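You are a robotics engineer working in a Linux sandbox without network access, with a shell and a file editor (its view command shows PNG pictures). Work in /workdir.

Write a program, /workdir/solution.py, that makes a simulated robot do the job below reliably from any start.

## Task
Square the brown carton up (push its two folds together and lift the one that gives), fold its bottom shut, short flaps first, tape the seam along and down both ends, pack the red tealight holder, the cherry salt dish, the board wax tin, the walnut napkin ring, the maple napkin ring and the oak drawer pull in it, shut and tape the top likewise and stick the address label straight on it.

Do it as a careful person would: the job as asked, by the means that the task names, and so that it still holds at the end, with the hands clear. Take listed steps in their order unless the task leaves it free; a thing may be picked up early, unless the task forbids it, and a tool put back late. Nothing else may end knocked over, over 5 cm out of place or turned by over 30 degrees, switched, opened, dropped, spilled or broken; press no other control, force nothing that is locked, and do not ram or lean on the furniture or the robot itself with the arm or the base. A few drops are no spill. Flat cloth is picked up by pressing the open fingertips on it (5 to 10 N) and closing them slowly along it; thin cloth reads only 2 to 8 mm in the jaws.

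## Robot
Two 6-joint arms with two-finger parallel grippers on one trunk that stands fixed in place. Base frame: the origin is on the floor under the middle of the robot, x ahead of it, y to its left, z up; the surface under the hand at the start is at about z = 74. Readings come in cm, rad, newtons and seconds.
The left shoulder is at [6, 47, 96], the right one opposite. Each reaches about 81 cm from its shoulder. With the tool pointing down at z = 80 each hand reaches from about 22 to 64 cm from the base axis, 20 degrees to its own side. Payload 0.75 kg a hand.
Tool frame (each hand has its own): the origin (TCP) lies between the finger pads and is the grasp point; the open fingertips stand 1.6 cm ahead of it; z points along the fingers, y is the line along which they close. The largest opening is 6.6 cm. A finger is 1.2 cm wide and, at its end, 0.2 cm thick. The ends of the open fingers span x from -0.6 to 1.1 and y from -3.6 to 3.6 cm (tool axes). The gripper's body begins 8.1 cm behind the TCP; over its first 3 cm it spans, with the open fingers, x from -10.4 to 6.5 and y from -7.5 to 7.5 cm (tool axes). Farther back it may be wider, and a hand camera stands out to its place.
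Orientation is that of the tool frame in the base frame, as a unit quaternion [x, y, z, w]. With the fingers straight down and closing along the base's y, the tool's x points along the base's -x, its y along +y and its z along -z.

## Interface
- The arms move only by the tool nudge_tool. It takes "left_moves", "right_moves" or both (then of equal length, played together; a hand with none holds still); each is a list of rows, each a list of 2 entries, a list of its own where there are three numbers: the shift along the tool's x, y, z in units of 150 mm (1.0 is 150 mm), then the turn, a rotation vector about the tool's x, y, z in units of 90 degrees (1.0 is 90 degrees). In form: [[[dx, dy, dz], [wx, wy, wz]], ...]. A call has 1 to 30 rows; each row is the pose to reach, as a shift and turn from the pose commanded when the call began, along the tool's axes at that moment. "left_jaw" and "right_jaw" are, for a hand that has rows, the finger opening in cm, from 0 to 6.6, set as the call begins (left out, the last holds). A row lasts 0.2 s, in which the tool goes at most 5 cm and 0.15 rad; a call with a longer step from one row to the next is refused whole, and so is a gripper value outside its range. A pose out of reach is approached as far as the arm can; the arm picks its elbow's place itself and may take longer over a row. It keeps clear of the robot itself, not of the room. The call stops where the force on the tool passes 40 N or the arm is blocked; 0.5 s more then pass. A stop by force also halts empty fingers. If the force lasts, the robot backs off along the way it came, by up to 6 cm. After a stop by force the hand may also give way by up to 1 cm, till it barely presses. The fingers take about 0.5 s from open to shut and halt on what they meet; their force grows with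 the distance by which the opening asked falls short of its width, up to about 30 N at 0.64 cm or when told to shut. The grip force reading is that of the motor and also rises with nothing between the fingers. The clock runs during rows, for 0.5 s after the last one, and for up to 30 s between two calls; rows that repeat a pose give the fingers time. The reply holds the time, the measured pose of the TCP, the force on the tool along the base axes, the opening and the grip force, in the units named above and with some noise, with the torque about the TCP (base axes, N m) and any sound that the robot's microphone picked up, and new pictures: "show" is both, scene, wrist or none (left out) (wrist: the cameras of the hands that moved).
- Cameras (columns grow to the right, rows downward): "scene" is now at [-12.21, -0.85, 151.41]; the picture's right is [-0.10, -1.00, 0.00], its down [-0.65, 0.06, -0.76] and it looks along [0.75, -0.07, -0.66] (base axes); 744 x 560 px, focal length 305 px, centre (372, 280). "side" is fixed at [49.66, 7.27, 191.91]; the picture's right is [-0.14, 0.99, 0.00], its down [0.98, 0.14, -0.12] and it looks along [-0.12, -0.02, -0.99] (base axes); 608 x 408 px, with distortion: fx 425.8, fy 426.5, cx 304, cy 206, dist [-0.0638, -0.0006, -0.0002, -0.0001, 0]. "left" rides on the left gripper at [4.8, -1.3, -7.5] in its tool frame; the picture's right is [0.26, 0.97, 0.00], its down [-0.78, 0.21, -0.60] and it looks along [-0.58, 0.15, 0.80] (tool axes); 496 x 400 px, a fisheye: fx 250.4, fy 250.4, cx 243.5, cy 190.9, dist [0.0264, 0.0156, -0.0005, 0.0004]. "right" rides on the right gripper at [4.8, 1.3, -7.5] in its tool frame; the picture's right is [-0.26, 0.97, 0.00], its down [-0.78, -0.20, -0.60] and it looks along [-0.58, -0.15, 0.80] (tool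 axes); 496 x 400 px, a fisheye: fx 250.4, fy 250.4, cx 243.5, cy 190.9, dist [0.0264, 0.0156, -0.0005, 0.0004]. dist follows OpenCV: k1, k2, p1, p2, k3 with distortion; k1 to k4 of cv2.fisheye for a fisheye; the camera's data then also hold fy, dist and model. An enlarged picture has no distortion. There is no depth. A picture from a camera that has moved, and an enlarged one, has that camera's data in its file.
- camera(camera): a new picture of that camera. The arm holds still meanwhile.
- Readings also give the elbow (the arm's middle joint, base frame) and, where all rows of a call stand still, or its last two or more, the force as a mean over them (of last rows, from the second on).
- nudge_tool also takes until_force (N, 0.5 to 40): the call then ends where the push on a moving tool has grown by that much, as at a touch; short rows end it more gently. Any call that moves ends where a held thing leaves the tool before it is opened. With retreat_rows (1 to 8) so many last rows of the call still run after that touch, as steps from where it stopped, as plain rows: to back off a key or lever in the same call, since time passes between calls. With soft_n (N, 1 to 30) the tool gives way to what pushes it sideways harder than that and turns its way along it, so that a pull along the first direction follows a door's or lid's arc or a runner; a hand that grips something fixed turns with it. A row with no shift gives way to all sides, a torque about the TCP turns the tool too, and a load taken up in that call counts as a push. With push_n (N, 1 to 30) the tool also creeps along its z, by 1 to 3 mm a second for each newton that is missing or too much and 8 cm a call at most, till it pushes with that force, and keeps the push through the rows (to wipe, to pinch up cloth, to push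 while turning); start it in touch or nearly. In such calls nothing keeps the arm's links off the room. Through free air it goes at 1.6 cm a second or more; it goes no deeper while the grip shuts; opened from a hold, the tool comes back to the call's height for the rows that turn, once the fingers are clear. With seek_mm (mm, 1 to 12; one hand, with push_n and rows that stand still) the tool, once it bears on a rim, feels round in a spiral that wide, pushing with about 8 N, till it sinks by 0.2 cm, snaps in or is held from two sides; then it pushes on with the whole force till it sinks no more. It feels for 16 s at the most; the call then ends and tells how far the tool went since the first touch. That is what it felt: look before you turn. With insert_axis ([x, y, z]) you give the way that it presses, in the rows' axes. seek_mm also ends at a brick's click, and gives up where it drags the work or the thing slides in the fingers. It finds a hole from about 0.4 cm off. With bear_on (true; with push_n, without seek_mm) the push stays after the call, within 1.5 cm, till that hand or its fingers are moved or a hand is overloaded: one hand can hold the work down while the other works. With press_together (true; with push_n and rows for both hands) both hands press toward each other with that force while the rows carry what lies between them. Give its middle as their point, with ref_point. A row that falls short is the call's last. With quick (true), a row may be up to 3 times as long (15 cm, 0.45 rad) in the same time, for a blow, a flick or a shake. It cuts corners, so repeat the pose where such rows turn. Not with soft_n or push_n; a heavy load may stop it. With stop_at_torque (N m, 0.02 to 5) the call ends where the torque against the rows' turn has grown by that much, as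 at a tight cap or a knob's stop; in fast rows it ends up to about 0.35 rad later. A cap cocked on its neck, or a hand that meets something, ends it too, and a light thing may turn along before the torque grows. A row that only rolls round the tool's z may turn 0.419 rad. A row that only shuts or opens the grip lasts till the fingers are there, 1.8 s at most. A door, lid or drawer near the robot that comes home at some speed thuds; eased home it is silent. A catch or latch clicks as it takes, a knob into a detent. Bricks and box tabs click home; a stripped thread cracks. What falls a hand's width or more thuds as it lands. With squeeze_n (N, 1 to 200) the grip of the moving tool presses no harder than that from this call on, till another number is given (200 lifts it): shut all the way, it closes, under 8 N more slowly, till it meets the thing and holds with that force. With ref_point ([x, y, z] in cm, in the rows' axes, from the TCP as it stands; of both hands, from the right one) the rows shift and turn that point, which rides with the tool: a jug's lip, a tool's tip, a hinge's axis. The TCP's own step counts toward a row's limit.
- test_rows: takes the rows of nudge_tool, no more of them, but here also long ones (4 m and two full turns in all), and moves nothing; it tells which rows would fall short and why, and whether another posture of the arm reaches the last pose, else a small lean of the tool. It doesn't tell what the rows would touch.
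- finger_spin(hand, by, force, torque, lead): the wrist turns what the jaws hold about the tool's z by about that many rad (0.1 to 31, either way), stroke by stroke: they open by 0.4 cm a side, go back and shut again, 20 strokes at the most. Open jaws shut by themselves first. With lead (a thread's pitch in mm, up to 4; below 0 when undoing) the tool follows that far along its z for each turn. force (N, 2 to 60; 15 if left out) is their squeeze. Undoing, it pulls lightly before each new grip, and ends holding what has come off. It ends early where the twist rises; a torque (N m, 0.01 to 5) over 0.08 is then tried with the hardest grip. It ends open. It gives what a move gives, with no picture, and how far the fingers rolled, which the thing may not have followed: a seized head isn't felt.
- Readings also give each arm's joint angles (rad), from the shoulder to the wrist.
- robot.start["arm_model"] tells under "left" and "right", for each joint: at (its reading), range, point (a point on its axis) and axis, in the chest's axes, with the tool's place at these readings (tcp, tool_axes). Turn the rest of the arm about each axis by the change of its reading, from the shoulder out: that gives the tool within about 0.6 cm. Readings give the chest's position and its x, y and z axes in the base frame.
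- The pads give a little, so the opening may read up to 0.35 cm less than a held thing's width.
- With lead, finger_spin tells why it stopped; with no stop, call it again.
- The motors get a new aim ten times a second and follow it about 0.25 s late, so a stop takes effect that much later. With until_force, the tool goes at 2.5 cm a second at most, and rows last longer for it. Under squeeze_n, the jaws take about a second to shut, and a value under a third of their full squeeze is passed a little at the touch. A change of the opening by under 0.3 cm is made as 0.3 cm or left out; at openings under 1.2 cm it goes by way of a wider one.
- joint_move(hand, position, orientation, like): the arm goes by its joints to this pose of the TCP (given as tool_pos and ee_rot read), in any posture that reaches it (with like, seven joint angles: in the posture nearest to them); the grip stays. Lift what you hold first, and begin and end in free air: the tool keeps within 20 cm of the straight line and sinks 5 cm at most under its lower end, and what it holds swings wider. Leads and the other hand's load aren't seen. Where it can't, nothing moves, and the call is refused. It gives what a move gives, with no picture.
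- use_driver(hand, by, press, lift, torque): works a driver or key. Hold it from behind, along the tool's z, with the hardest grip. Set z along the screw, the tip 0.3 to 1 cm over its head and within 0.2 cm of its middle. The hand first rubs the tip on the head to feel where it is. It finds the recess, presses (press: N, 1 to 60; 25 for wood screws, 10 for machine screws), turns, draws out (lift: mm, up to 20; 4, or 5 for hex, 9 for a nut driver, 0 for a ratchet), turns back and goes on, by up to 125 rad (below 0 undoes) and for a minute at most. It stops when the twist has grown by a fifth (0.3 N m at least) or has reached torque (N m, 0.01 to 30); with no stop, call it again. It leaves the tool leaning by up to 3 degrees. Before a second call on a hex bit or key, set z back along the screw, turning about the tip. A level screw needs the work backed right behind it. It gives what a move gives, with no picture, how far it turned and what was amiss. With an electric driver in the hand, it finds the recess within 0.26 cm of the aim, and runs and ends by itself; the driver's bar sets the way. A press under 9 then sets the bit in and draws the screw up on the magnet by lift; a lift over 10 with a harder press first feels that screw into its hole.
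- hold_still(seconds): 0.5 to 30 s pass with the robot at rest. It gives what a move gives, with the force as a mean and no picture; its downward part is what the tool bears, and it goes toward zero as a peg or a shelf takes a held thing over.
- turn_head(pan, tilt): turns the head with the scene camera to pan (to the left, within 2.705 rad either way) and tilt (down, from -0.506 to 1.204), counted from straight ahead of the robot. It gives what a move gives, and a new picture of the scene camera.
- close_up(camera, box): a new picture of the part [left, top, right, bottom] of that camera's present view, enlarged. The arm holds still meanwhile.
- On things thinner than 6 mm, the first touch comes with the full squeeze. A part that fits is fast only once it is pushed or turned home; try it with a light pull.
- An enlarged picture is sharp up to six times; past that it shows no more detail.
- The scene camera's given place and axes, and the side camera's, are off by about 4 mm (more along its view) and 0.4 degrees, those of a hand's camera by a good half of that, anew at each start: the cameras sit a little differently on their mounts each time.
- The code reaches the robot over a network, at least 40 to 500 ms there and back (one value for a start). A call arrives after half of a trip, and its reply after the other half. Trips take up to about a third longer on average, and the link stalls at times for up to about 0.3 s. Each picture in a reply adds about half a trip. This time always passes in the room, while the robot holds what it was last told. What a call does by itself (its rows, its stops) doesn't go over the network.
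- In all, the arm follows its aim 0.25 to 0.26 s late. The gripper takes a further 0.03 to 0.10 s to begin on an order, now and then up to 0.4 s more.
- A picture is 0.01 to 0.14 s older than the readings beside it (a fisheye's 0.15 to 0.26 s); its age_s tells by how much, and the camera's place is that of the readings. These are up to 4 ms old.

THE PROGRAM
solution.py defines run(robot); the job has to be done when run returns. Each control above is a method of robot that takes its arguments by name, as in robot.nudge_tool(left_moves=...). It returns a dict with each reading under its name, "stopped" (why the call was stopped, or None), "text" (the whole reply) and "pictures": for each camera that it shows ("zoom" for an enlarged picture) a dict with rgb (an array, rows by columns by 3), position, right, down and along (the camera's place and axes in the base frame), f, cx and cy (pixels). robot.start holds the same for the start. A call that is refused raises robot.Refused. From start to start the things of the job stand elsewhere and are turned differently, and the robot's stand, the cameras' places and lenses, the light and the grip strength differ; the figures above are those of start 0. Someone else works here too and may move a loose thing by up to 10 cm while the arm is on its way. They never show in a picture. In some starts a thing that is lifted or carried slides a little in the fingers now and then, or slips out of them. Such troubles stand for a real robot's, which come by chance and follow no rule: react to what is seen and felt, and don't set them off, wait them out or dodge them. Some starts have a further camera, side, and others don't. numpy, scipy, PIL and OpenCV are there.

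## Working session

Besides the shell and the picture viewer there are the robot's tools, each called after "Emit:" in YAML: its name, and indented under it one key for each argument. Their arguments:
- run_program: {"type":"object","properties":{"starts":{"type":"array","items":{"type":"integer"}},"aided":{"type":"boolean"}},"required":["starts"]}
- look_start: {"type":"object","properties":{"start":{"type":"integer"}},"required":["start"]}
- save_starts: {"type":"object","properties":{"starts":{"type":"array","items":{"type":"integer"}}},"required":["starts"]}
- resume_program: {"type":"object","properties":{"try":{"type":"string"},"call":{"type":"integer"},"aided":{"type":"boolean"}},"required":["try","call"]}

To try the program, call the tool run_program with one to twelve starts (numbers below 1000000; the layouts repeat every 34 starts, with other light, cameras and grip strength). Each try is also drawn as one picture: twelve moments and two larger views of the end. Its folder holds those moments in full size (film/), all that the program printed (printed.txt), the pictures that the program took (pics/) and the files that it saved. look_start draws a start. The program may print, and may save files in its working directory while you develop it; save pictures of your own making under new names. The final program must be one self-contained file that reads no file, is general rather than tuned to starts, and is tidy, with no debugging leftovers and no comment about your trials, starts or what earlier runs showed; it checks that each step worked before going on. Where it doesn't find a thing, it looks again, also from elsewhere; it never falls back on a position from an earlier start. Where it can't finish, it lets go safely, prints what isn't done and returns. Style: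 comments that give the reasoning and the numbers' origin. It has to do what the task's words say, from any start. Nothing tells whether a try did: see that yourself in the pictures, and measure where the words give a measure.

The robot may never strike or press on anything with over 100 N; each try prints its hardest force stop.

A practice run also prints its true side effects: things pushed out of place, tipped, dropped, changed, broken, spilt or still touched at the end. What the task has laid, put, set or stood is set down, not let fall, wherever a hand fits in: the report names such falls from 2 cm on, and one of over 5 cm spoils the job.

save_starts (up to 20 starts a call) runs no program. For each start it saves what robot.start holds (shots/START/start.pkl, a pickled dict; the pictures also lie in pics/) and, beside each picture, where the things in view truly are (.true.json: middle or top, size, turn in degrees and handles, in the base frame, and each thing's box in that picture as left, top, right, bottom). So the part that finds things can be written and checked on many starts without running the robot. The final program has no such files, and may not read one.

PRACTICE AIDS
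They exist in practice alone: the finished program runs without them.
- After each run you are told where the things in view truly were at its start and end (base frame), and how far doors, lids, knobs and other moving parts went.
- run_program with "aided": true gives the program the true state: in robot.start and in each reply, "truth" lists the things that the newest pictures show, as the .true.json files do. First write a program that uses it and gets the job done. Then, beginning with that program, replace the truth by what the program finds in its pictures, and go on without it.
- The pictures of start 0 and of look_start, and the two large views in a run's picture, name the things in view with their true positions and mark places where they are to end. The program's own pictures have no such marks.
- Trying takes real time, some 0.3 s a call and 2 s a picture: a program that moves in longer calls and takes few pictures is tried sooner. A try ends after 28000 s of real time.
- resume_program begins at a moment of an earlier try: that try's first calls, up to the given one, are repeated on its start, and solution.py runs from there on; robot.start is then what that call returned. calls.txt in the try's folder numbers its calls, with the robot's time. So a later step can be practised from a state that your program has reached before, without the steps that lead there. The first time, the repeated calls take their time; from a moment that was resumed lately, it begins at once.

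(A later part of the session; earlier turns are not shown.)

Emit:
run_program:
  starts: [15,16,26,29,13,25,3,18,20,23]
  aided: true

```text
start 15: the program ran to its end; ended at 624 s after 270 calls; force stops 0; side effects: none; picture: runs/085_start15/film.png
truly, at the start (base frame, cm): brown carton middle [40.7, -3.5, 74.2], turned -71.0 degrees; red tealight holder middle [40.6, 21.8, 76.9], turned 92.0 degrees; brown carton inside top [36.5, -5.0, 82.3], turned -71.0 degrees; cherry salt dish middle [57.6, 31.2, 76.7], turned 92.0 degrees; board wax tin middle [40.2, 30.5, 76.3], turned 92.0 degrees; walnut napkin ring middle [58.0, 22.5, 76.7], turned 92.0 degrees; maple napkin ring middle [48.9, 30.9, 76.7], turned 92.0 degrees; oak drawer pull middle [49.3, 22.1, 76.9], turned 92.0 degrees; address label middle [50.1, -60.8, 81.5], turned -73.0 degrees; brown carton left bottom flap middle [31.4, -3.6, 74.8], turned to 0.0 degrees (shut 90.0, open 0.0); brown carton front bottom flap middle [32.1, -6.5, 74.2], turned to 0.0 degrees (shut 90.0, open 0.0); order board middle [49.1, 26.5, 74.6], turned 92.0 degrees; brown carton left wall middle [39.7, -0.7, 74.8], turned to 2.0 degrees (shut 90.0, open 0.0); brown carton back bottom flap middle [37.3, -21.6, 75.1], turned to 0.0 degrees (shut 90.0, open 0.0); brown carton left top flap middle [48.0, 2.2, 74.8], turned to 0.0 degrees (shut 90.0, open 0.0); brown carton front top flap middle [49.3, -0.5, 74.2], turned to 0.0 degrees (shut 90.0, open 0.0)
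truly, at the end (base frame, cm): brown carton middle [31.3, -8.1, 87.1], turned -33.0 degrees; red tealight holder middle [40.6, 21.8, 76.9], turned 92.0 degrees; brown carton inside top [35.7, -1.3, 91.6], turned -33.0 degrees; cherry salt dish middle [57.6, 31.2, 76.7], turned 92.0 degrees; board wax tin middle [40.2, 30.5, 76.3], turned 92.0 degrees; walnut napkin ring middle [58.0, 22.5, 76.7], turned 92.0 degrees; maple napkin ring middle [48.9, 30.9, 76.7], turned 92.0 degrees; oak drawer pull middle [49.3, 22.1, 76.9], turned 92.0 degrees; address label middle [50.1, -60.8, 81.5], turned -73.0 degrees; label feeder middle [53.2, -59.8, 77.7], turned -73.0 degrees; brown carton front bottom flap middle [33.5, -4.7, 92.2], turned to 90.3 degrees (shut 90.0, open 0.0); order board middle [49.1, 26.5, 74.6], turned 92.0 degrees; brown carton left wall middle [26.6, 4.7, 87.1], turned to 88.0 degrees (shut 90.0, open 0.0); brown carton left bottom flap middle [29.9, 2.4, 91.6], turned to 92.8 degrees (shut 90.0, open 0.0); brown carton front top flap middle [31.3, -8.0, 78.0], turned to 1.1 degrees (shut 90.0, open 0.0); brown carton right wall middle [45.3, -7.5, 87.1], turned to 88.0 degrees (shut 90.0, open 0.0)
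truly, parts that move: brown carton left bottom flap turns from 90 (shut) to 0 (open) degrees: 0 at the start, 0 to 156.7 on the way, 92.8 at the end; brown carton front bottom flap turns from 90 (shut) to 0 (open) degrees: 0 at the start, -2.2 to 90.4 on the way, 90.3 at the end; brown carton left wall turns from 90 (shut) to 0 (open) degrees: 2 at the start, 2 to 135 on the way, 88 at the end; brown carton back bottom flap turns from 90 (shut) to 0 (open) degrees: 0 at the start, -5 to 90.3 on the way, 90.3 at the end; brown carton left top flap turns from 90 (shut) to 0 (open) degrees: 0 at the start, 0 to 0 on the way, 0 at the end; brown carton front top flap turns from 90 (shut) to 0 (open) degrees: 0 at the start, 0 to 1.4 on the way, 1.1 at the end; brown carton back wall turns from 90 (shut) to 0 (open) degrees: 178 at the start, 45 to 178 on the way, 92 at the end; brown carton back top flap turns from 90 (shut) to 0 (open) degrees: 0 at the start, -1.4 to 0.5 on the way, 0.5 at the end
The carton is packed, taped and labelled.
The tape gun has left the fingers before it was laid down.
The tape gun has left the fingers before it was laid down.
The tape gun has left the fingers before it was laid down.

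start 16: the program ran to its end; ended at 438 s after 205 calls; force stops 0; side effects: none; picture: runs/085_start16/film.png
truly, at the start (base frame, cm): brown carton middle [39.7, 9.1, 74.2], turned -97.0 degrees; red tealight holder middle [64.2, 29.6, 76.9], turned -167.0 degrees; brown carton inside top [35.3, 9.7, 82.3], turned -97.0 degrees; cherry salt dish middle [51.7, 44.6, 76.7], turned -167.0 degrees; board wax tin middle [55.7, 27.7, 76.3], turned -167.0 degrees; walnut napkin ring middle [60.3, 46.6, 76.7], turned -167.0 degrees; maple napkin ring middle [53.7, 36.1, 76.7], turned -167.0 degrees; oak drawer pull middle [62.3, 38.1, 76.9], turned -167.0 degrees; address label middle [45.1, -48.3, 81.5], turned -125.0 degrees; brown carton back bottom flap middle [28.7, -5.6, 75.1], turned to 0.0 degrees (shut 90.0, open 0.0); brown carton front bottom flap middle [30.7, 10.2, 74.2], turned to 0.0 degrees (shut 90.0, open 0.0); brown carton back wall middle [37.8, -6.8, 75.1], turned to 178.0 degrees (shut 90.0, open 0.0); brown carton left bottom flap middle [31.4, 13.2, 74.8], turned to 0.0 degrees (shut 90.0, open 0.0); brown carton left wall middle [40.1, 12.1, 74.8], turned to 2.0 degrees (shut 90.0, open 0.0); brown carton back top flap middle [46.8, -7.9, 75.1], turned to 0.0 degrees (shut 90.0, open 0.0); brown carton front top flap middle [48.8, 8.0, 74.2], turned to 0.0 degrees (shut 90.0, open 0.0)
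truly, at the end (base frame, cm): brown carton middle [31.0, -8.5, 87.1], turned -31.0 degrees; red tealight holder middle [64.2, 29.6, 76.9], turned -167.0 degrees; brown carton inside top [35.2, -1.5, 91.6], turned -31.0 degrees; cherry salt dish middle [51.7, 44.6, 76.7], turned -167.0 degrees; board wax tin middle [55.7, 27.7, 76.3], turned -167.0 degrees; walnut napkin ring middle [60.3, 46.6, 76.7], turned -167.0 degrees; maple napkin ring middle [53.7, 36.1, 76.7], turned -167.0 degrees; oak drawer pull middle [62.3, 38.1, 76.9], turned -167.0 degrees; address label middle [45.1, -48.3, 81.5], turned -125.0 degrees; red tape gun middle [50.2, -34.5, 82.7], turned 175.0 degrees; label feeder middle [47.8, -50.2, 77.7], turned -125.0 degrees; brown carton front bottom flap middle [33.1, -5.0, 92.2], turned to 90.3 degrees (shut 90.0, open 0.0); brown carton left wall middle [25.5, 4.2, 87.1], turned to 90.3 degrees (shut 90.0, open 0.0); brown carton left bottom flap middle [29.0, 2.2, 91.8], turned to 90.2 degrees (shut 90.0, open 0.0); brown carton right bottom flap middle [41.3, -5.1, 91.6], turned to 93.3 degrees (shut 90.0, open 0.0); brown carton back wall middle [39.3, 5.6, 87.1], turned to 89.7 degrees (shut 90.0, open 0.0)
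truly, parts that move: brown carton back bottom flap turns from 90 (shut) to 0 (open) degrees: 0 at the start, -5.2 to 90.5 on the way, 90.3 at the end; brown carton front bottom flap turns from 90 (shut) to 0 (open) degrees: 0 at the start, -5.1 to 90.5 on the way, 90.3 at the end; brown carton back wall turns from 90 (shut) to 0 (open) degrees: 178 at the start, 45 to 178 on the way, 89.7 at the end; brown carton left bottom flap turns from 90 (shut) to 0 (open) degrees: 0 at the start, 0 to 150.2 on the way, 90.2 at the end; brown carton left wall turns from 90 (shut) to 0 (open) degrees: 2 at the start, 2 to 135 on the way, 90.3 at the end; brown carton back top flap turns from 90 (shut) to 0 (open) degrees: 0 at the start, 0 to 1 on the way, 1 at the end; brown carton front top flap turns from 90 (shut) to 0 (open) degrees: 0 at the start, 0 to 1.5 on the way, 1.5 at the end; brown carton left top flap turns from 90 (shut) to 0 (open) degrees: 0 at the start, 0 to 0 on the way, 0 at the end
The carton is packed, taped and labelled.
The tape gun has left the fingers before it was laid down.

start 26: the program ran to its end; ended at 450 s after 210 calls; force stops 0; side effects: none; picture: runs/085_start26/film.png
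truly, at the start (base frame, cm): brown carton middle [47.0, 4.2, 74.2], turned -84.0 degrees; red tealight holder middle [51.6, 27.1, 76.9], turned 100.0 degrees; brown carton inside top [42.5, 3.7, 82.3], turned -84.0 degrees; cherry salt dish middle [67.2, 38.7, 76.7], turned 100.0 degrees; board wax tin middle [50.1, 35.8, 76.3], turned 100.0 degrees; walnut napkin ring middle [68.7, 30.0, 76.7], turned 100.0 degrees; maple napkin ring middle [58.7, 37.2, 76.7], turned 100.0 degrees; oak drawer pull middle [60.1, 28.6, 76.9], turned 100.0 degrees; address label middle [55.6, -47.8, 81.5], turned -76.0 degrees; order board middle [59.4, 32.9, 74.6], turned 100.0 degrees; brown carton back bottom flap middle [39.7, -12.7, 75.1], turned to 0.0 degrees (shut 90.0, open 0.0); brown carton front bottom flap middle [37.9, 3.2, 74.2], turned to 0.0 degrees (shut 90.0, open 0.0); brown carton left bottom flap middle [38.0, 6.2, 74.8], turned to 0.0 degrees (shut 90.0, open 0.0); brown carton left wall middle [46.6, 7.2, 74.8], turned to 2.0 degrees (shut 90.0, open 0.0); brown carton back wall middle [48.8, -11.7, 75.1], turned to 178.0 degrees (shut 90.0, open 0.0); brown carton left top flap middle [55.3, 8.2, 74.8], turned to 0.0 degrees (shut 90.0, open 0.0)
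truly, at the end (base frame, cm): brown carton middle [36.6, -7.7, 87.1], turned -31.0 degrees; red tealight holder middle [51.6, 27.1, 76.9], turned 100.0 degrees; brown carton inside top [40.8, -0.7, 91.6], turned -31.0 degrees; cherry salt dish middle [67.2, 38.7, 76.7], turned 100.0 degrees; board wax tin middle [50.1, 35.8, 76.3], turned 100.0 degrees; walnut napkin ring middle [68.7, 30.0, 76.7], turned 100.0 degrees; maple napkin ring middle [58.7, 37.2, 76.7], turned 100.0 degrees; oak drawer pull middle [60.1, 28.6, 76.9], turned 100.0 degrees; address label middle [55.6, -47.8, 81.5], turned -76.0 degrees; brown carton left wall middle [31.2, 5.2, 87.1], turned to 90.6 degrees (shut 90.0, open 0.0); label feeder middle [58.8, -47.0, 77.7], turned -76.0 degrees; brown carton left bottom flap middle [34.7, 3.1, 91.8], turned to 90.6 degrees (shut 90.0, open 0.0); brown carton front bottom flap middle [38.7, -4.2, 92.2], turned to 90.3 degrees (shut 90.0, open 0.0)
truly, parts that move: brown carton back bottom flap turns from 90 (shut) to 0 (open) degrees: 0 at the start, -7 to 90.3 on the way, 90.3 at the end; brown carton front bottom flap turns from 90 (shut) to 0 (open) degrees: 0 at the start, -7.1 to 90.3 on the way, 90.3 at the end; brown carton left bottom flap turns from 90 (shut) to 0 (open) degrees: 0 at the start, 0 to 153.4 on the way, 90.6 at the end; brown carton left wall turns from 90 (shut) to 0 (open) degrees: 2 at the start, 2 to 135 on the way, 90.6 at the end; brown carton back wall turns from 90 (shut) to 0 (open) degrees: 178 at the start, 45 to 178 on the way, 89.4 at the end; brown carton left top flap turns from 90 (shut) to 0 (open) degrees: 0 at the start, 0 to 0 on the way, 0 at the end; brown carton front top flap turns from 90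 (shut) to 0 (open) degrees: 0 at the start, 0 to 1.4 on the way, 1.4 at the end; brown carton right bottom flap turns from 90 (shut) to 0 (open) degrees: -0 at the start, -0 to 140.5 on the way, 90 at the end
The carton is packed, taped and labelled.
The tape gun has left the fingers before it was laid down.

start 29: the program ran to its end; ended at 425 s after 207 calls; force stops 0; side effects: none; picture: runs/085_start29/film.png
truly, at the start (base frame, cm): brown carton middle [42.1, -6.0, 74.2], turned -94.0 degrees; red tealight holder middle [46.5, 29.6, 76.9], turned 4.0 degrees; brown carton inside top [37.6, -5.6, 82.3], turned -94.0 degrees; cherry salt dish middle [56.5, 12.8, 76.7], turned 4.0 degrees; board wax tin middle [55.3, 30.2, 76.3], turned 4.0 degrees; walnut napkin ring middle [47.7, 12.2, 76.7], turned 4.0 degrees; maple napkin ring middle [55.9, 21.5, 76.7], turned 4.0 degrees; oak drawer pull middle [47.1, 20.9, 76.9], turned 4.0 degrees; address label middle [54.9, -59.1, 81.5], turned -98.0 degrees; brown carton back bottom flap middle [31.7, -21.2, 75.1], turned to 0.0 degrees (shut 90.0, open 0.0); brown carton front bottom flap middle [33.0, -5.3, 74.2], turned to 0.0 degrees (shut 90.0, open 0.0); brown carton left bottom flap middle [33.6, -2.3, 74.8], turned to 0.0 degrees (shut 90.0, open 0.0); brown carton back wall middle [40.8, -21.9, 75.1], turned to 178.0 degrees (shut 90.0, open 0.0); brown carton left wall middle [42.3, -3.0, 74.8], turned to 2.0 degrees (shut 90.0, open 0.0); brown carton back top flap middle [50.0, -22.6, 75.1], turned to 0.0 degrees (shut 90.0, open 0.0); brown carton front top flap middle [51.2, -6.7, 74.2], turned to 0.0 degrees (shut 90.0, open 0.0)
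truly, at the end (base frame, cm): brown carton middle [30.6, -8.1, 87.1], turned -30.0 degrees; red tealight holder middle [46.5, 29.6, 76.9], turned 4.0 degrees; brown carton inside top [34.7, -1.1, 91.6], turned -30.0 degrees; cherry salt dish middle [56.5, 12.8, 76.7], turned 4.0 degrees; board wax tin middle [55.3, 30.2, 76.3], turned 4.0 degrees; walnut napkin ring middle [47.7, 12.2, 76.7], turned 4.0 degrees; maple napkin ring middle [55.9, 21.5, 76.7], turned 4.0 degrees; oak drawer pull middle [47.1, 20.9, 76.9], turned 4.0 degrees; address label middle [54.9, -59.1, 81.5], turned -98.0 degrees; brown carton front bottom flap middle [32.6, -4.6, 92.2], turned to 90.3 degrees (shut 90.0, open 0.0); brown carton left wall middle [25.1, 4.6, 87.1], turned to 89.6 degrees (shut 90.0, open 0.0); brown carton left bottom flap middle [28.6, 2.5, 91.8], turned to 90.1 degrees (shut 90.0, open 0.0); brown carton back wall middle [38.9, 6.0, 87.1], turned to 90.4 degrees (shut 90.0, open 0.0); brown carton right bottom flap middle [40.9, -4.7, 91.7], turned to 92.4 degrees (shut 90.0, open 0.0); brown carton front top flap middle [30.6, -8.1, 78.0], turned to 1.1 degrees (shut 90.0, open 0.0)
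truly, parts that move: brown carton back bottom flap turns from 90 (shut) to 0 (open) degrees: 0 at the start, -6.3 to 90.4 on the way, 90.3 at the end; brown carton front bottom flap turns from 90 (shut) to 0 (open) degrees: 0 at the start, -3.1 to 90.4 on the way, 90.3 at the end; brown carton left bottom flap turns from 90 (shut) to 0 (open) degrees: 0 at the start, 0 to 150 on the way, 90.1 at the end; brown carton back wall turns from 90 (shut) to 0 (open) degrees: 178 at the start, 45 to 178 on the way, 90.4 at the end; brown carton left wall turns from 90 (shut) to 0 (open) degrees: 2 at the start, 2 to 135 on the way, 89.6 at the end; brown carton back top flap turns from 90 (shut) to 0 (open) degrees: 0 at the start, 0 to 1.3 on the way, 1.3 at the end; brown carton front top flap turns from 90 (shut) to 0 (open) degrees: 0 at the start, 0 to 1.5 on the way, 1.1 at the end; brown carton left top flap turns from 90 (shut) to 0 (open) degrees: 0 at the start, 0 to 0 on the way, 0 at the end
The carton is packed, taped and labelled.
The tape gun has left the fingers before it was laid down.

start 13: the program ran to its end; ended at 536 s after 250 calls; force stops 0; side effects: none; picture: runs/085_start13/film.png
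truly, at the start (base frame, cm): brown carton middle [36.6, 7.7, 74.2], turned -88.0 degrees; red tealight holder middle [53.0, 33.0, 76.9], turned -141.0 degrees; brown carton inside top [32.2, 7.5, 82.3], turned -88.0 degrees; cherry salt dish middle [35.2, 41.0, 76.7], turned -141.0 degrees; board wax tin middle [46.1, 27.5, 76.3], turned -141.0 degrees; walnut napkin ring middle [42.1, 46.5, 76.7], turned -141.0 degrees; maple napkin ring middle [40.7, 34.2, 76.7], turned -141.0 degrees; oak drawer pull middle [47.5, 39.8, 76.9], turned -141.0 degrees; address label middle [48.2, -51.4, 81.5], turned -61.0 degrees; brown carton front bottom flap middle [27.5, 7.4, 74.2], turned to 0.0 degrees (shut 90.0, open 0.0); brown carton left bottom flap middle [27.8, 10.4, 74.8], turned to 0.0 degrees (shut 90.0, open 0.0); brown carton back bottom flap middle [28.1, -8.6, 75.1], turned to 0.0 degrees (shut 90.0, open 0.0); brown carton left wall middle [36.5, 10.7, 74.8], turned to 2.0 degrees (shut 90.0, open 0.0); brown carton back wall middle [37.2, -8.3, 75.1], turned to 178.0 degrees (shut 90.0, open 0.0); brown carton front top flap middle [45.7, 8.0, 74.2], turned to 0.0 degrees (shut 90.0, open 0.0); brown carton left top flap middle [45.3, 11.0, 74.8], turned to 0.0 degrees (shut 90.0, open 0.0)
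truly, at the end (base frame, cm): brown carton middle [30.6, -7.7, 87.1], turned -31.0 degrees; red tealight holder middle [53.0, 33.0, 76.9], turned -141.0 degrees; brown carton inside top [34.8, -0.7, 91.6], turned -31.0 degrees; cherry salt dish middle [35.2, 41.0, 76.7], turned -141.0 degrees; board wax tin middle [46.1, 27.5, 76.3], turned -141.0 degrees; walnut napkin ring middle [42.1, 46.5, 76.7], turned -141.0 degrees; maple napkin ring middle [40.7, 34.2, 76.7], turned -141.0 degrees; oak drawer pull middle [47.5, 39.8, 76.9], turned -141.0 degrees; address label middle [48.2, -51.4, 81.5], turned -61.0 degrees; order board middle [44.1, 37.0, 74.6], turned -141.0 degrees; label feeder middle [51.1, -49.8, 77.7], turned -61.0 degrees; brown carton front bottom flap middle [32.7, -4.2, 92.2], turned to 90.4 degrees (shut 90.0, open 0.0); brown carton left wall middle [25.4, 4.9, 87.1], turned to 88.5 degrees (shut 90.0, open 0.0); brown carton left bottom flap middle [28.8, 2.8, 91.7], turned to 91.5 degrees (shut 90.0, open 0.0); brown carton back wall middle [39.3, 6.2, 87.1], turned to 91.5 degrees (shut 90.0, open 0.0); brown carton right bottom flap middle [41.1, -4.3, 91.6], turned to 93.3 degrees (shut 90.0, open 0.0)
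truly, parts that move: brown carton front bottom flap turns from 90 (shut) to 0 (open) degrees: 0 at the start, -4.5 to 90.4 on the way, 90.4 at the end; brown carton left bottom flap turns from 90 (shut) to 0 (open) degrees: 0 at the start, 0 to 151.6 on the way, 91.5 at the end; brown carton back bottom flap turns from 90 (shut) to 0 (open) degrees: 0 at the start, -6.1 to 90.4 on the way, 90.4 at the end; brown carton left wall turns from 90 (shut) to 0 (open) degrees: 2 at the start, 2 to 135 on the way, 88.5 at the end; brown carton back wall turns from 90 (shut) to 0 (open) degrees: 178 at the start, 45 to 178 on the way, 91.5 at the end; brown carton front top flap turns from 90 (shut) to 0 (open) degrees: 0 at the start, 0 to 1.7 on the way, 1.7 at the end; brown carton left top flap turns from 90 (shut) to 0 (open) degrees: 0 at the start, 0 to 0 on the way, 0 at the end; brown carton back top flap turns from 90 (shut) to 0 (open) degrees: 0 at the start, 0 to 1.3 on the way, 1.3 at the end
The tape gun has left the fingers before it was laid down.
Trouble with shutting and taping its bottom: the tape gun can't be seen.
Trouble with shutting and taping its bottom: the tape gun can't be seen.
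Trouble with shutting and taping its bottom: the tape gun can't be seen.
Not done: shutting and taping its bottom.

start 25: the program ran to its end; ended at 413 s after 203 calls; force stops 0; side effects: none; picture: runs/085_start25/film.png
truly, at the start (base frame, cm): red tealight holder middle [55.4, 25.1, 76.9], turned 166.0 degrees; brown carton inside top [41.2, 6.9, 82.3], turned -121.0 degrees; cherry salt dish middle [51.0, 44.1, 76.7], turned 166.0 degrees; board wax tin middle [46.8, 27.2, 76.3], turned 166.0 degrees; walnut napkin ring middle [59.6, 42.0, 76.7], turned 166.0 degrees; maple napkin ring middle [48.9, 35.7, 76.7], turned 166.0 degrees; oak drawer pull middle [57.5, 33.5, 76.9], turned 166.0 degrees; address label middle [49.2, -51.0, 81.5], turned -74.0 degrees; brown carton back bottom flap middle [28.9, -4.3, 75.1], turned to 0.0 degrees (shut 90.0, open 0.0); brown carton back wall middle [36.7, -9.1, 75.1], turned to 178.0 degrees (shut 90.0, open 0.0); brown carton front bottom flap middle [37.2, 9.3, 74.2], turned to 0.0 degrees (shut 90.0, open 0.0); brown carton left bottom flap middle [39.1, 11.7, 74.8], turned to 0.0 degrees (shut 90.0, open 0.0); brown carton left wall middle [46.6, 7.2, 74.8], turned to 2.0 degrees (shut 90.0, open 0.0); brown carton back top flap middle [44.5, -13.8, 75.1], turned to 0.0 degrees (shut 90.0, open 0.0); order board middle [53.2, 34.6, 74.6], turned 166.0 degrees; brown carton front top flap middle [52.9, -0.2, 74.2], turned to 0.0 degrees (shut 90.0, open 0.0)
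truly, at the end (base frame, cm): brown carton middle [29.9, -7.5, 87.1], turned -32.0 degrees; red tealight holder middle [55.4, 25.1, 76.9], turned 166.0 degrees; brown carton inside top [34.3, -0.6, 91.6], turned -32.0 degrees; cherry salt dish middle [51.0, 44.1, 76.7], turned 166.0 degrees; board wax tin middle [46.8, 27.2, 76.3], turned 166.0 degrees; walnut napkin ring middle [59.6, 42.0, 76.7], turned 166.0 degrees; maple napkin ring middle [48.9, 35.7, 76.7], turned 166.0 degrees; oak drawer pull middle [57.5, 33.5, 76.9], turned 166.0 degrees; address label middle [49.2, -51.0, 81.5], turned -74.0 degrees; red tape gun middle [55.0, -39.2, 78.9], turned 164.0 degrees; label feeder middle [52.4, -50.1, 77.7], turned -74.0 degrees; brown carton front bottom flap middle [32.1, -4.0, 92.2], turned to 90.3 degrees (shut 90.0, open 0.0); order board middle [53.2, 34.6, 74.6], turned 166.0 degrees; brown carton left wall middle [24.9, 5.3, 87.1], turned to 89.3 degrees (shut 90.0, open 0.0); brown carton left bottom flap middle [28.3, 3.1, 91.8], turned to 90.0 degrees (shut 90.0, open 0.0); brown carton back wall middle [38.8, 6.3, 87.1], turned to 90.7 degrees (shut 90.0, open 0.0)
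truly, parts that move: brown carton back bottom flap turns from 90 (shut) to 0 (open) degrees: 0 at the start, -5.2 to 90.4 on the way, 90.3 at the end; brown carton back wall turns from 90 (shut) to 0 (open) degrees: 178 at the start, 45 to 178 on the way, 90.7 at the end; brown carton front bottom flap turns from 90 (shut) to 0 (open) degrees: 0 at the start, -4.3 to 90.3 on the way, 90.3 at the end; brown carton left bottom flap turns from 90 (shut) to 0 (open) degrees: 0 at the start, 0 to 147.9 on the way, 90 at the end; brown carton left wall turns from 90 (shut) to 0 (open) degrees: 2 at the start, 2 to 135 on the way, 89.3 at the end; brown carton back top flap turns from 90 (shut) to 0 (open) degrees: 0 at the start, 0 to 0.8 on the way, 0.8 at the end; brown carton front top flap turns from 90 (shut) to 0 (open) degrees: 0 at the start, 0 to 1.4 on the way, 1.4 at the end; brown carton left top flap turns from 90 (shut) to 0 (open) degrees: 0 at the start, 0 to 0 on the way, 0 at the end
The carton is packed, taped and labelled.
The tape gun has left the fingers before it was laid down.

start 3: the program ran to its end; ended at 550 s after 248 calls; force stops 0; side effects: none; picture: runs/085_start3/film.png
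truly, at the start (base frame, cm): brown carton middle [33.4, 4.9, 74.2], turned -77.0 degrees; red tealight holder middle [37.6, 45.4, 76.9], turned -5.0 degrees; brown carton inside top [29.0, 3.9, 82.3], turned -77.0 degrees; cherry salt dish middle [44.7, 27.3, 76.7], turned -5.0 degrees; board wax tin middle [46.4, 44.6, 76.3], turned -5.0 degrees; walnut napkin ring middle [36.0, 28.1, 76.7], turned -5.0 degrees; maple napkin ring middle [45.5, 36.0, 76.7], turned -5.0 degrees; oak drawer pull middle [36.8, 36.8, 76.9], turned -5.0 degrees; address label middle [45.7, -47.4, 81.5], turned -115.0 degrees; order board middle [41.2, 36.4, 74.6], turned -5.0 degrees; brown carton front bottom flap middle [24.5, 2.8, 74.2], turned to 0.0 degrees (shut 90.0, open 0.0); brown carton left bottom flap middle [24.2, 5.8, 74.8], turned to 0.0 degrees (shut 90.0, open 0.0); brown carton left wall middle [32.7, 7.8, 74.8], turned to 2.0 degrees (shut 90.0, open 0.0); brown carton back bottom flap middle [28.1, -12.8, 75.1], turned to 0.0 degrees (shut 90.0, open 0.0); brown carton back wall middle [37.0, -10.7, 75.1], turned to 178.0 degrees (shut 90.0, open 0.0); brown carton left top flap middle [41.2, 9.8, 74.8], turned to 0.0 degrees (shut 90.0, open 0.0)
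truly, at the end (base frame, cm): brown carton middle [30.9, -8.8, 87.1], turned -30.0 degrees; red tealight holder middle [37.6, 45.4, 76.9], turned -5.0 degrees; brown carton inside top [35.0, -1.7, 91.6], turned -30.0 degrees; cherry salt dish middle [44.7, 27.3, 76.7], turned -5.0 degrees; board wax tin middle [46.4, 44.6, 76.3], turned -5.0 degrees; walnut napkin ring middle [36.0, 28.1, 76.7], turned -5.0 degrees; maple napkin ring middle [45.5, 36.0, 76.7], turned -5.0 degrees; oak drawer pull middle [36.8, 36.8, 76.9], turned -5.0 degrees; address label middle [43.3, -49.7, 81.5], turned -98.0 degrees; order board middle [41.2, 36.4, 74.6], turned -5.0 degrees; label feeder middle [46.6, -50.2, 77.7], turned -98.0 degrees; red tape gun middle [49.6, -40.5, 76.8], turned 166.0 degrees; brown carton front bottom flap middle [32.9, -5.3, 92.2], turned to 90.3 degrees (shut 90.0, open 0.0); brown carton left wall middle [25.4, 3.9, 87.1], turned to 89.8 degrees (shut 90.0, open 0.0); brown carton left bottom flap middle [28.9, 1.9, 91.8], turned to 90.1 degrees (shut 90.0, open 0.0); brown carton front top flap middle [30.9, -8.7, 78.0], turned to 1.4 degrees (shut 90.0, open 0.0)
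truly, parts that move: brown carton front bottom flap turns from 90 (shut) to 0 (open) degrees: 0 at the start, -4 to 90.5 on the way, 90.3 at the end; brown carton left bottom flap turns from 90 (shut) to 0 (open) degrees: 0 at the start, 0 to 150.2 on the way, 90.1 at the end; brown carton left wall turns from 90 (shut) to 0 (open) degrees: 2 at the start, 2 to 135 on the way, 89.8 at the end; brown carton back bottom flap turns from 90 (shut) to 0 (open) degrees: 0 at the start, -6.6 to 90.5 on the way, 90.3 at the end; brown carton back wall turns from 90 (shut) to 0 (open) degrees: 178 at the start, 45 to 178 on the way, 90.2 at the end; brown carton left top flap turns from 90 (shut) to 0 (open) degrees: 0 at the start, 0 to 0 on the way, 0 at the end; brown carton front top flap turns from 90 (shut) to 0 (open) degrees: 0 at the start, 0 to 1.4 on the way, 1.4 at the end; brown carton back top flap turns from 90 (shut) to 0 (open) degrees: 0 at the start, -0.4 to 0.5 on the way, 0.5 at the end
The carton is packed, taped and labelled.
The tape gun has left the fingers before it was laid down.
The tape gun has left the fingers before it was laid down.

start 18: the program ran to its end; ended at 499 s after 245 calls; force stops 0; side effects: none; picture: runs/085_start18/film.png
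truly, at the start (base frame, cm): brown carton middle [42.0, 1.0, 74.2], turned -90.0 degrees; red tealight holder middle [64.2, 33.6, 76.9], turned -91.0 degrees; brown carton inside top [37.5, 1.0, 82.3], turned -90.0 degrees; cherry salt dish middle [46.6, 25.0, 76.7], turned -91.0 degrees; board wax tin middle [64.0, 24.8, 76.3], turned -91.0 degrees; walnut napkin ring middle [46.8, 33.8, 76.7], turned -91.0 degrees; maple napkin ring middle [55.3, 24.9, 76.7], turned -91.0 degrees; oak drawer pull middle [55.5, 33.7, 76.9], turned -91.0 degrees; address label middle [49.7, -51.0, 81.5], turned -90.0 degrees; brown carton left bottom flap middle [33.3, 4.0, 74.8], turned to 0.0 degrees (shut 90.0, open 0.0); brown carton front bottom flap middle [32.9, 1.0, 74.2], turned to 0.0 degrees (shut 90.0, open 0.0); order board middle [55.4, 29.3, 74.6], turned -91.0 degrees; brown carton back bottom flap middle [32.9, -15.0, 75.1], turned to 0.0 degrees (shut 90.0, open 0.0); brown carton left wall middle [42.0, 4.0, 74.8], turned to 2.0 degrees (shut 90.0, open 0.0); brown carton back wall middle [42.0, -15.0, 75.1], turned to 178.0 degrees (shut 90.0, open 0.0); brown carton left top flap middle [50.7, 4.0, 74.8], turned to 0.0 degrees (shut 90.0, open 0.0)
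truly, at the end (base frame, cm): brown carton middle [31.8, -8.1, 87.1], turned -29.0 degrees; red tealight holder middle [64.2, 33.6, 76.9], turned -91.0 degrees; brown carton inside top [35.7, -0.9, 91.6], turned -29.0 degrees; cherry salt dish middle [46.6, 25.0, 76.7], turned -91.0 degrees; board wax tin middle [64.0, 24.8, 76.3], turned -91.0 degrees; walnut napkin ring middle [46.8, 33.8, 76.7], turned -91.0 degrees; maple napkin ring middle [55.3, 24.9, 76.7], turned -91.0 degrees; oak drawer pull middle [55.5, 33.7, 76.9], turned -91.0 degrees; address label middle [49.7, -51.0, 81.5], turned -90.0 degrees; red tape gun middle [45.8, -38.1, 76.7], turned 166.0 degrees; label feeder middle [53.0, -51.0, 77.7], turned -90.0 degrees; brown carton front bottom flap middle [33.7, -4.5, 92.2], turned to 90.3 degrees (shut 90.0, open 0.0); brown carton left wall middle [25.9, 4.6, 87.1], turned to 90.6 degrees (shut 90.0, open 0.0); brown carton left bottom flap middle [29.4, 2.6, 91.8], turned to 90.0 degrees (shut 90.0, open 0.0); brown carton back wall middle [39.5, 6.4, 87.1], turned to 89.4 degrees (shut 90.0, open 0.0); order board middle [55.4, 29.3, 74.6], turned -91.0 degrees
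truly, parts that move: brown carton left bottom flap turns from 90 (shut) to 0 (open) degrees: 0 at the start, 0 to 149.4 on the way, 90 at the end; brown carton front bottom flap turns from 90 (shut) to 0 (open) degrees: 0 at the start, -4.1 to 90.5 on the way, 90.3 at the end; brown carton back bottom flap turns from 90 (shut) to 0 (open) degrees: 0 at the start, -6.4 to 90.5 on the way, 90.3 at the end; brown carton left wall turns from 90 (shut) to 0 (open) degrees: 2 at the start, 2 to 135 on the way, 90.6 at the end; brown carton back wall turns from 90 (shut) to 0 (open) degrees: 178 at the start, 45 to 178 on the way, 89.4 at the end; brown carton left top flap turns from 90 (shut) to 0 (open) degrees: 0 at the start, 0 to 0 on the way, 0 at the end; brown carton front top flap turns from 90 (shut) to 0 (open) degrees: 0 at the start, 0 to 1.4 on the way, 1.4 at the end; brown carton back top flap turns from 90 (shut) to 0 (open) degrees: 0 at the start, 0 to 0.8 on the way, 0.8 at the end
The carton is packed, taped and labelled.
The tape gun has left the fingers before it was laid down.
The tape gun has left the fingers before it was laid down.

start 20: the program ran to its end; ended at 537 s after 261 calls; force stops 0; side effects: none; picture: runs/085_start20/film.png
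truly, at the start (base frame, cm): brown carton middle [44.9, -8.3, 74.2], turned -101.0 degrees; red tealight holder middle [43.9, 26.4, 76.9], turned 71.0 degrees; brown carton inside top [40.6, -7.5, 82.3], turned -101.0 degrees; cherry salt dish middle [63.2, 29.2, 76.7], turned 71.0 degrees; board wax tin middle [46.7, 34.7, 76.3], turned 71.0 degrees; walnut napkin ring middle [60.4, 20.8, 76.7], turned 71.0 degrees; maple napkin ring middle [55.0, 31.9, 76.7], turned 71.0 degrees; oak drawer pull middle [52.1, 23.6, 76.9], turned 71.0 degrees; address label middle [50.9, -58.1, 81.5], turned -119.0 degrees; brown carton left bottom flap middle [36.9, -3.7, 74.8], turned to 0.0 degrees (shut 90.0, open 0.0); brown carton front bottom flap middle [36.0, -6.6, 74.2], turned to 0.0 degrees (shut 90.0, open 0.0); brown carton left wall middle [45.5, -5.3, 74.8], turned to 2.0 degrees (shut 90.0, open 0.0); brown carton back bottom flap middle [33.0, -22.3, 75.1], turned to 0.0 degrees (shut 90.0, open 0.0); brown carton back wall middle [41.9, -24.0, 75.1], turned to 178.0 degrees (shut 90.0, open 0.0); brown carton left top flap middle [54.1, -7.0, 74.8], turned to 0.0 degrees (shut 90.0, open 0.0); brown carton front top flap middle [53.9, -10.0, 74.2], turned to 0.0 degrees (shut 90.0, open 0.0)
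truly, at the end (base frame, cm): brown carton middle [30.9, -8.6, 87.1], turned -29.0 degrees; red tealight holder middle [43.9, 26.4, 76.9], turned 71.0 degrees; brown carton inside top [34.9, -1.4, 91.6], turned -29.0 degrees; cherry salt dish middle [63.2, 29.2, 76.7], turned 71.0 degrees; board wax tin middle [46.7, 34.7, 76.3], turned 71.0 degrees; walnut napkin ring middle [60.4, 20.8, 76.7], turned 71.0 degrees; maple napkin ring middle [55.0, 31.9, 76.7], turned 71.0 degrees; oak drawer pull middle [52.1, 23.6, 76.9], turned 71.0 degrees; address label middle [49.3, -59.4, 81.5], turned -113.0 degrees; red tape gun middle [49.2, -41.2, 76.9], turned 111.0 degrees; brown carton front bottom flap middle [32.9, -5.0, 92.2], turned to 90.3 degrees (shut 90.0, open 0.0); label feeder middle [52.4, -60.7, 77.7], turned -113.0 degrees; brown carton left wall middle [25.2, 4.1, 87.1], turned to 89.8 degrees (shut 90.0, open 0.0); brown carton left bottom flap middle [28.8, 2.0, 91.8], turned to 90.0 degrees (shut 90.0, open 0.0); brown carton back wall middle [39.0, 5.7, 87.1], turned to 90.2 degrees (shut 90.0, open 0.0); order board middle [53.6, 27.8, 74.6], turned 71.0 degrees
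truly, parts that move: brown carton left bottom flap turns from 90 (shut) to 0 (open) degrees: 0 at the start, 0 to 149.6 on the way, 90 at the end; brown carton front bottom flap turns from 90 (shut) to 0 (open) degrees: 0 at the start, -4 to 90.5 on the way, 90.3 at the end; brown carton left wall turns from 90 (shut) to 0 (open) degrees: 2 at the start, 2 to 135 on the way, 89.8 at the end; brown carton back bottom flap turns from 90 (shut) to 0 (open) degrees: 0 at the start, -6.4 to 90.5 on the way, 90.3 at the end; brown carton back wall turns from 90 (shut) to 0 (open) degrees: 178 at the start, 45 to 178 on the way, 90.2 at the end; brown carton left top flap turns from 90 (shut) to 0 (open) degrees: 0 at the start, 0 to 0 on the way, 0 at the end; brown carton front top flap turns from 90 (shut) to 0 (open) degrees: 0 at the start, 0 to 1.4 on the way, 1 at the end; brown carton back top flap turns from 90 (shut) to 0 (open) degrees: 0 at the start, 0 to 5.9 on the way, 0.7 at the end
The tape gun has left the fingers before it was laid down.
Trouble with shutting and taping its bottom: stopped in row 9 (right hand): the held thing left the tool; the commanded pose is now the measured one.
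The carton is packed, taped and labelled.
The tape gun has left the fingers before it was laid down.

start 23: the program ran to its end; ended at 647 s after 273 calls; force stops 0; side effects: none; picture: runs/085_start23/film.png
truly, at the start (base frame, cm): brown carton middle [38.2, -0.6, 74.2], turned -1.0 degrees; red tealight holder middle [54.5, 32.3, 76.9], turned -120.0 degrees; brown carton inside top [38.1, -5.1, 82.3], turned -1.0 degrees; cherry salt dish middle [35.1, 33.3, 76.7], turned -120.0 degrees; board wax tin middle [50.1, 24.6, 76.3], turned -120.0 degrees; walnut napkin ring middle [39.5, 41.0, 76.7], turned -120.0 degrees; maple napkin ring middle [42.6, 29.0, 76.7], turned -120.0 degrees; oak drawer pull middle [47.0, 36.6, 76.9], turned -120.0 degrees; address label middle [56.0, -54.4, 81.5], turned -101.0 degrees; brown carton left bottom flap middle [35.0, -9.3, 74.8], turned to 0.0 degrees (shut 90.0, open 0.0); brown carton left wall middle [35.1, -0.6, 74.8], turned to 2.0 degrees (shut 90.0, open 0.0); brown carton front bottom flap middle [38.0, -9.8, 74.2], turned to 0.0 degrees (shut 90.0, open 0.0); brown carton left top flap middle [35.3, 8.2, 74.8], turned to 0.0 degrees (shut 90.0, open 0.0); brown carton front top flap middle [38.3, 8.5, 74.2], turned to 0.0 degrees (shut 90.0, open 0.0); order board middle [44.8, 32.8, 74.6], turned -120.0 degrees; brown carton back bottom flap middle [54.0, -10.1, 75.1], turned to 0.0 degrees (shut 90.0, open 0.0)
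truly, at the end (base frame, cm): brown carton middle [30.6, -8.4, 87.1], turned -30.0 degrees; red tealight holder middle [54.5, 32.3, 76.9], turned -120.0 degrees; brown carton inside top [34.7, -1.3, 91.6], turned -30.0 degrees; cherry salt dish middle [35.1, 33.3, 76.7], turned -120.0 degrees; board wax tin middle [50.1, 24.6, 76.3], turned -120.0 degrees; walnut napkin ring middle [39.5, 41.0, 76.7], turned -120.0 degrees; maple napkin ring middle [42.6, 29.0, 76.7], turned -120.0 degrees; oak drawer pull middle [47.0, 36.6, 76.9], turned -120.0 degrees; address label middle [56.0, -54.5, 81.5], turned -101.0 degrees; order board middle [44.8, 32.8, 74.6], turned -120.0 degrees; brown carton front bottom flap middle [32.7, -4.9, 92.2], turned to 90.3 degrees (shut 90.0, open 0.0); red tape gun middle [53.8, -37.3, 76.7], turned 28.0 degrees; brown carton left wall middle [25.1, 4.3, 87.1], turned to 89.7 degrees (shut 90.0, open 0.0); brown carton left bottom flap middle [28.6, 2.2, 91.8], turned to 90.4 degrees (shut 90.0, open 0.0); brown carton front top flap middle [30.7, -8.3, 78.0], turned to 1.2 degrees (shut 90.0, open 0.0); brown carton back wall middle [38.9, 5.8, 87.1], turned to 90.3 degrees (shut 90.0, open 0.0)
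truly, parts that move: brown carton left bottom flap turns from 90 (shut) to 0 (open) degrees: 0 at the start, 0 to 151.6 on the way, 90.4 at the end; brown carton left wall turns from 90 (shut) to 0 (open) degrees: 2 at the start, 2 to 135 on the way, 89.7 at the end; brown carton front bottom flap turns from 90 (shut) to 0 (open) degrees: 0 at the start, -2.1 to 90.5 on the way, 90.3 at the end; brown carton left top flap turns from 90 (shut) to 0 (open) degrees: 0 at the start, 0 to 0 on the way, 0 at the end; brown carton front top flap turns from 90 (shut) to 0 (open) degrees: 0 at the start, 0 to 1.2 on the way, 1.2 at the end; brown carton back bottom flap turns from 90 (shut) to 0 (open) degrees: 0 at the start, -5.8 to 90.5 on the way, 90.3 at the end; brown carton back top flap turns from 90 (shut) to 0 (open) degrees: 0 at the start, 0 to 1.1 on the way, 1.1 at the end; brown carton back wall turns from 90 (shut) to 0 (open) degrees: 178 at the start, 45 to 178 on the way, 90.3 at the end
The carton is packed, taped and labelled.
The tape gun has left the fingers before it was laid down.
The tape gun has left the fingers before it was laid down.
The tape gun has left the fingers before it was laid down.
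```

```bash
cd /workdir; for s in 15 16 26 29 13 25 3 18 20 23; do echo "#### $s"; sed '/== tape1/q' runs/085_start$s/log.txt | grep -E "\(12.6, -0.8, 105|\(-12.6, -1.7, 38, -6|\(-12.6, -5.4|  end |away|RETRY|stopped" | sed -E 's/ f90 b90.*//; s/rigid [^ ]+ //' | cut -c1-150; done
```

```text
#### 15
  [152] (12.6, -0.8, 105, 6, 0): roller 12.7,1.1,-0.0 p107 lean 5 lag 0.3,-0.5,0.2 w 2.6 M -0.91 H -2.7,0.8,-2.7 rip
  [164] (-12.6, -1.7, 38, -6, 0): roller -12.6,-2.2,-1.6 p38 lean 2 lag -0.9,0.1,-0.0 w 2.65 M 1.19 H -1.9,-0.9,-2.6 rip
  [165] (-12.6, -5.4, 38, -6, 0): roller -12.6,-2.2,-5.0 p37 lean 0 lag -0.9,0.2,0.2 w 2.76 M 1.24 H -1.9,-0.9,-2.4 rip,rip
  [171] away: roller -14.3,-20.2,7.1 p77 lean 5 lag 0.4,-0.1,-0.1 w 2.34 M 0.24 H -1.7,-0.5,-2.6 
  end [6 6 6 6 6 6 6 6 6 6 6 6 6 6 6 6 6]
  end [2 4 4 4 4 4 4 4 4 4 4 4 4 4 4 4 4]
#### 16
  [145] (12.6, -0.8, 105, 6, 0): roller 12.9,1.0,-0.7 p105 lean 3 lag 0.4,-0.6,-0.2 w 2.5 M -0.96 H -2.5,0.6,-2.8 rip
  [157] (-12.6, -1.7, 38, -6, 0): roller -12.5,-1.4,-1.6 p37 lean 2 lag -0.6,0.0,-0.1 w 2.54 M 1.02 H -1.8,-0.6,-2.6 rip
  [158] (-12.6, -5.4, 38, -6, 0): roller -12.7,-1.5,-5.1 p37 lean 1 lag -0.5,0.0,0.2 w 2.61 M 1.02 H -1.8,-0.7,-2.5 rip,rip
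  [164] away: roller -13.4,-19.2,7.3 p75 lean 8 lag 0.3,-0.1,0.0 w 2.3 M 0.26 H -1.4,-0.4,-2.8 
  end [7 7 7 7 7 7 7 7 7 7 7 7 6 6 6 6 6]
  end [5 4 4 4 4 4 4 4 4 4 4 4 4 4 4 5 5]
#### 26
  [150] (12.6, -0.8, 105, 6, 0): roller 12.7,0.8,-0.9 p106 lean 2 lag 0.3,-0.5,-0.5 w 2.42 M -0.88 H -2.4,0.7,-3.0 rip
  [162] (-12.6, -1.7, 38, -6, 0): roller -12.7,-0.4,-1.4 p37 lean 1 lag -0.4,0.2,-0.0 w 2.45 M 0.95 H -2.4,-0.6,-3.1 
  [163] (-12.6, -5.4, 38, -6, 0): roller -12.7,-0.6,-4.9 p37 lean -0 lag -0.3,0.2,0.2 w 2.5 M 1.05 H -2.4,-0.7,-2.9 rip,rip
  [169] away: roller -12.9,-19.1,7.4 p74 lean 5 lag 0.5,-0.4,-0.2 w 2.27 M 0.24 H -2.0,-0.2,-3.0 
  end [6 6 6 6 6 6 6 6 6 6 6 6 6 6 6 6 6]
  end [5 5 5 4 4 4 4 4 4 4 4 4 4 4 4 4 4]
#### 29
  [150] (12.6, -0.8, 105, 6, 0): roller 12.7,0.8,-0.5 p106 lean 3 lag 0.4,-0.4,-0.1 w 2.45 M -0.90 H -3.0,0.7,-2.4 rip
  [162] (-12.6, -1.7, 38, -6, 0): roller -12.7,-1.3,-1.6 p37 lean 1 lag -0.5,0.2,-0.1 w 2.5 M 0.93 H -2.4,-0.7,-2.3 rip
  [163] (-12.6, -5.4, 38, -6, 0): roller -12.7,-1.4,-5.0 p37 lean -0 lag -0.5,0.2,0.2 w 2.59 M 1.00 H -2.5,-0.8,-2.3 rip,rip
  [169] away: roller -13.0,-18.7,7.3 p73 lean 7 lag 0.3,0.0,-0.0 w 2.25 M 0.30 H -1.9,-0.3,-2.5 
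  end [6 6 6 6 6 6 6 7 7 6 7 6 6 6 7 6 7]
  end [5 5 5 4 4 4 4 4 4 4 4 4 4 4 4 4 4]
#### 13
  [143] (12.6, -0.8, 105, 6, 0): roller 12.8,0.9,-0.5 p106 lean 3 lag 0.3,-0.4,-0.1 w 2.29 M -0.92 H -2.9,0.3,-2.3 rip
  [155] (-12.6, -1.7, 38, -6, 0): roller -12.9,0.2,-1.2 p37 lean 4 lag -0.6,0.0,-0.2 w 2.31 M 0.95 H -2.6,-0.6,-2.4 rip
  [156] (-12.6, -5.4, 38, -6, 0): roller -12.8,0.0,-4.6 p36 lean 2 lag -0.5,0.1,0.2 w 2.35 M 0.93 H -2.8,-0.6,-2.3 rip,rip
  [162] away: roller -12.5,-19.1,8.1 p71 lean 5 lag 0.3,-0.0,0.0 w 2.18 M 0.27 H -2.6,-0.3,-2.4 
  [167] stopped: stopped in row 12 (right hand): the held thing left the tool; the commanded pose is now the measured one
RETRY [177] the tape gun can't be seen ['g', 'seal', 'run', 'return_gun', 'slide_home']
RETRY [201] the tape gun can't be seen ['g', 'seal', 'run', 'spot']
RETRY [226] the tape gun can't be seen ['g', 'seal', 'run', 'spot']
RETRY [247] the tape gun can't be seen ['spot', 'spot']
#### 25
  [143] (12.6, -0.8, 105, 6, 0): roller 12.9,1.3,-0.9 p105 lean 2 lag 0.3,-0.6,-0.2 w 2.52 M -0.97 H -2.7,1.6,-1.9 rip
  [155] (-12.6, -1.7, 38, -6, 0): roller -12.5,-1.6,-1.6 p37 lean -1 lag -0.8,0.2,-0.1 w 2.55 M 1.16 H -3.0,-0.5,-2.5 rip
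  [156] (-12.6, -5.4, 38, -6, 0): roller -12.3,-1.6,-4.8 p36 lean -1 lag -0.8,0.1,0.2 w 2.61 M 0.99 H -3.0,-0.6,-2.4 rip,rip
  [162] away: roller -12.7,-18.7,7.3 p72 lean 5 lag 0.2,-0.1,0.1 w 2.22 M 0.24 H -2.2,0.3,-2.2 
  end [6 6 6 6 6 6 6 6 6 6 6 6 6 6 6 6 6]
  end [4 4 4 4 4 4 4 4 4 4 4 4 4 4 4 4 4]
#### 3
  [160] (12.6, -0.8, 105, 6, 0): roller 12.7,1.1,-0.7 p106 lean 3 lag 0.3,-0.4,-0.3 w 2.3 M -0.96 H -2.6,0.5,-3.0 rip
  [172] (-12.6, -1.7, 38, -6, 0): roller -12.7,0.5,-1.2 p36 lean 4 lag -0.6,0.1,-0.1 w 2.3 M 0.91 H -2.6,-0.5,-3.0 rip
  [173] (-12.6, -5.4, 38, -6, 0): roller -12.7,0.5,-4.6 p37 lean 2 lag -0.4,0.2,0.1 w 2.35 M 0.84 H -2.7,-0.6,-3.0 rip,rip
  [179] away: roller -12.3,-18.7,8.3 p71 lean 5 lag 0.4,0.1,0.2 w 2.19 M 0.23 H -2.5,-0.1,-3.0 
  end [6 6 6 6 6 6 6 6 6 6 6 6 6 6 6 6 6]
  end [5 5 5 5 5 5 5 5 5 5 5 5 5 5 5 5 5]
#### 18
  [157] (12.6, -0.8, 105, 6, 0): roller 12.8,1.2,-0.8 p105 lean 3 lag 0.3,-0.5,-0.3 w 2.29 M -0.96 H -2.9,0.1,-2.4 rip
  [169] (-12.6, -1.7, 38, -6, 0): roller -12.8,0.4,-1.1 p36 lean 4 lag -0.6,0.1,-0.1 w 2.31 M 0.98 H -2.4,-0.6,-2.2 rip
  [170] (-12.6, -5.4, 38, -6, 0): roller -12.7,0.3,-4.4 p36 lean 3 lag -0.5,0.0,0.2 w 2.35 M 0.95 H -2.6,-0.8,-2.1 rip,rip
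  [176] away: roller -12.2,-19.1,7.9 p71 lean 5 lag 0.3,-0.0,0.0 w 2.18 M 0.30 H -2.4,-0.5,-2.3 
  end [7 6 6 7 7 6 7 7 7 7 7 7 7 7 7 7 7]
  end [5 4 4 4 4 4 4 4 4 5 5 5 4 5 5 5 5]
#### 20
  [141] stopped: stopped in row 9 (right hand): the held thing left the tool; the commanded pose is now the measured one
RETRY [158] stopped in row 9 (right hand): the held thing left the tool; the commanded pose is now the measured one ['g', 'seal', 'run', 'lift_gun', '
  [198] (12.6, -0.8, 105, 6, 0): roller 12.9,1.0,-0.6 p107 lean 4 lag 0.5,-0.7,-0.2 w 2.62 M -1.10 H -1.8,0.5,-3.1 rip
  [210] (-12.6, -1.7, 38, -6, 0): roller -12.6,-2.4,-1.5 p37 lean 0 lag -0.6,0.2,-0.1 w 2.67 M 1.18 H -1.2,-0.6,-3.0 rip
  [211] (-12.6, -5.4, 38, -6, 0): roller -12.6,-2.0,-4.5 p36 lean -0 lag -0.7,0.2,0.3 w 2.75 M 1.23 H -1.1,-0.6,-3.0 rip,rip
  [217] away: roller -14.0,-19.3,7.2 p74 lean 8 lag 0.3,-0.1,0.1 w 2.18 M 0.27 H -0.4,-0.4,-3.1 
  end [7 7 7 6 7 7 7 7 7 7 7 7 7 7 7 7 7]
  end [5 5 5 5 5 5 4 4 5 4 4 4 4 5 5 5 5]
#### 23
  [157] (12.6, -0.8, 105, 6, 0): roller 12.7,0.9,-0.7 p106 lean 5 lag 0.2,-0.4,-0.2 w 2.54 M -1.01 H -2.1,0.9,-2.8 rip
  [169] (-12.6, -1.7, 38, -6, 0): roller -12.6,-1.0,-1.7 p37 lean 4 lag -0.6,0.2,-0.1 w 2.5 M 1.16 H -1.7,-0.4,-3.2 rip
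  [170] (-12.6, -5.4, 38, -6, 0): roller -12.6,-1.2,-4.9 p36 lean 4 lag -0.7,0.2,0.3 w 2.57 M 1.11 H -1.7,-0.4,-3.2 rip,rip
  [176] away: roller -14.3,-20.4,7.0 p76 lean 5 lag 0.3,0.0,-0.1 w 2.29 M 0.25 H -1.5,-0.1,-3.0 
  end [7 7 7 7 7 7 7 7 7 7 7 7 7 7 7 7 7]
  end [5 4 4 4 4 4 5 4 4 4 4 4 4 4 5 5 4]
```

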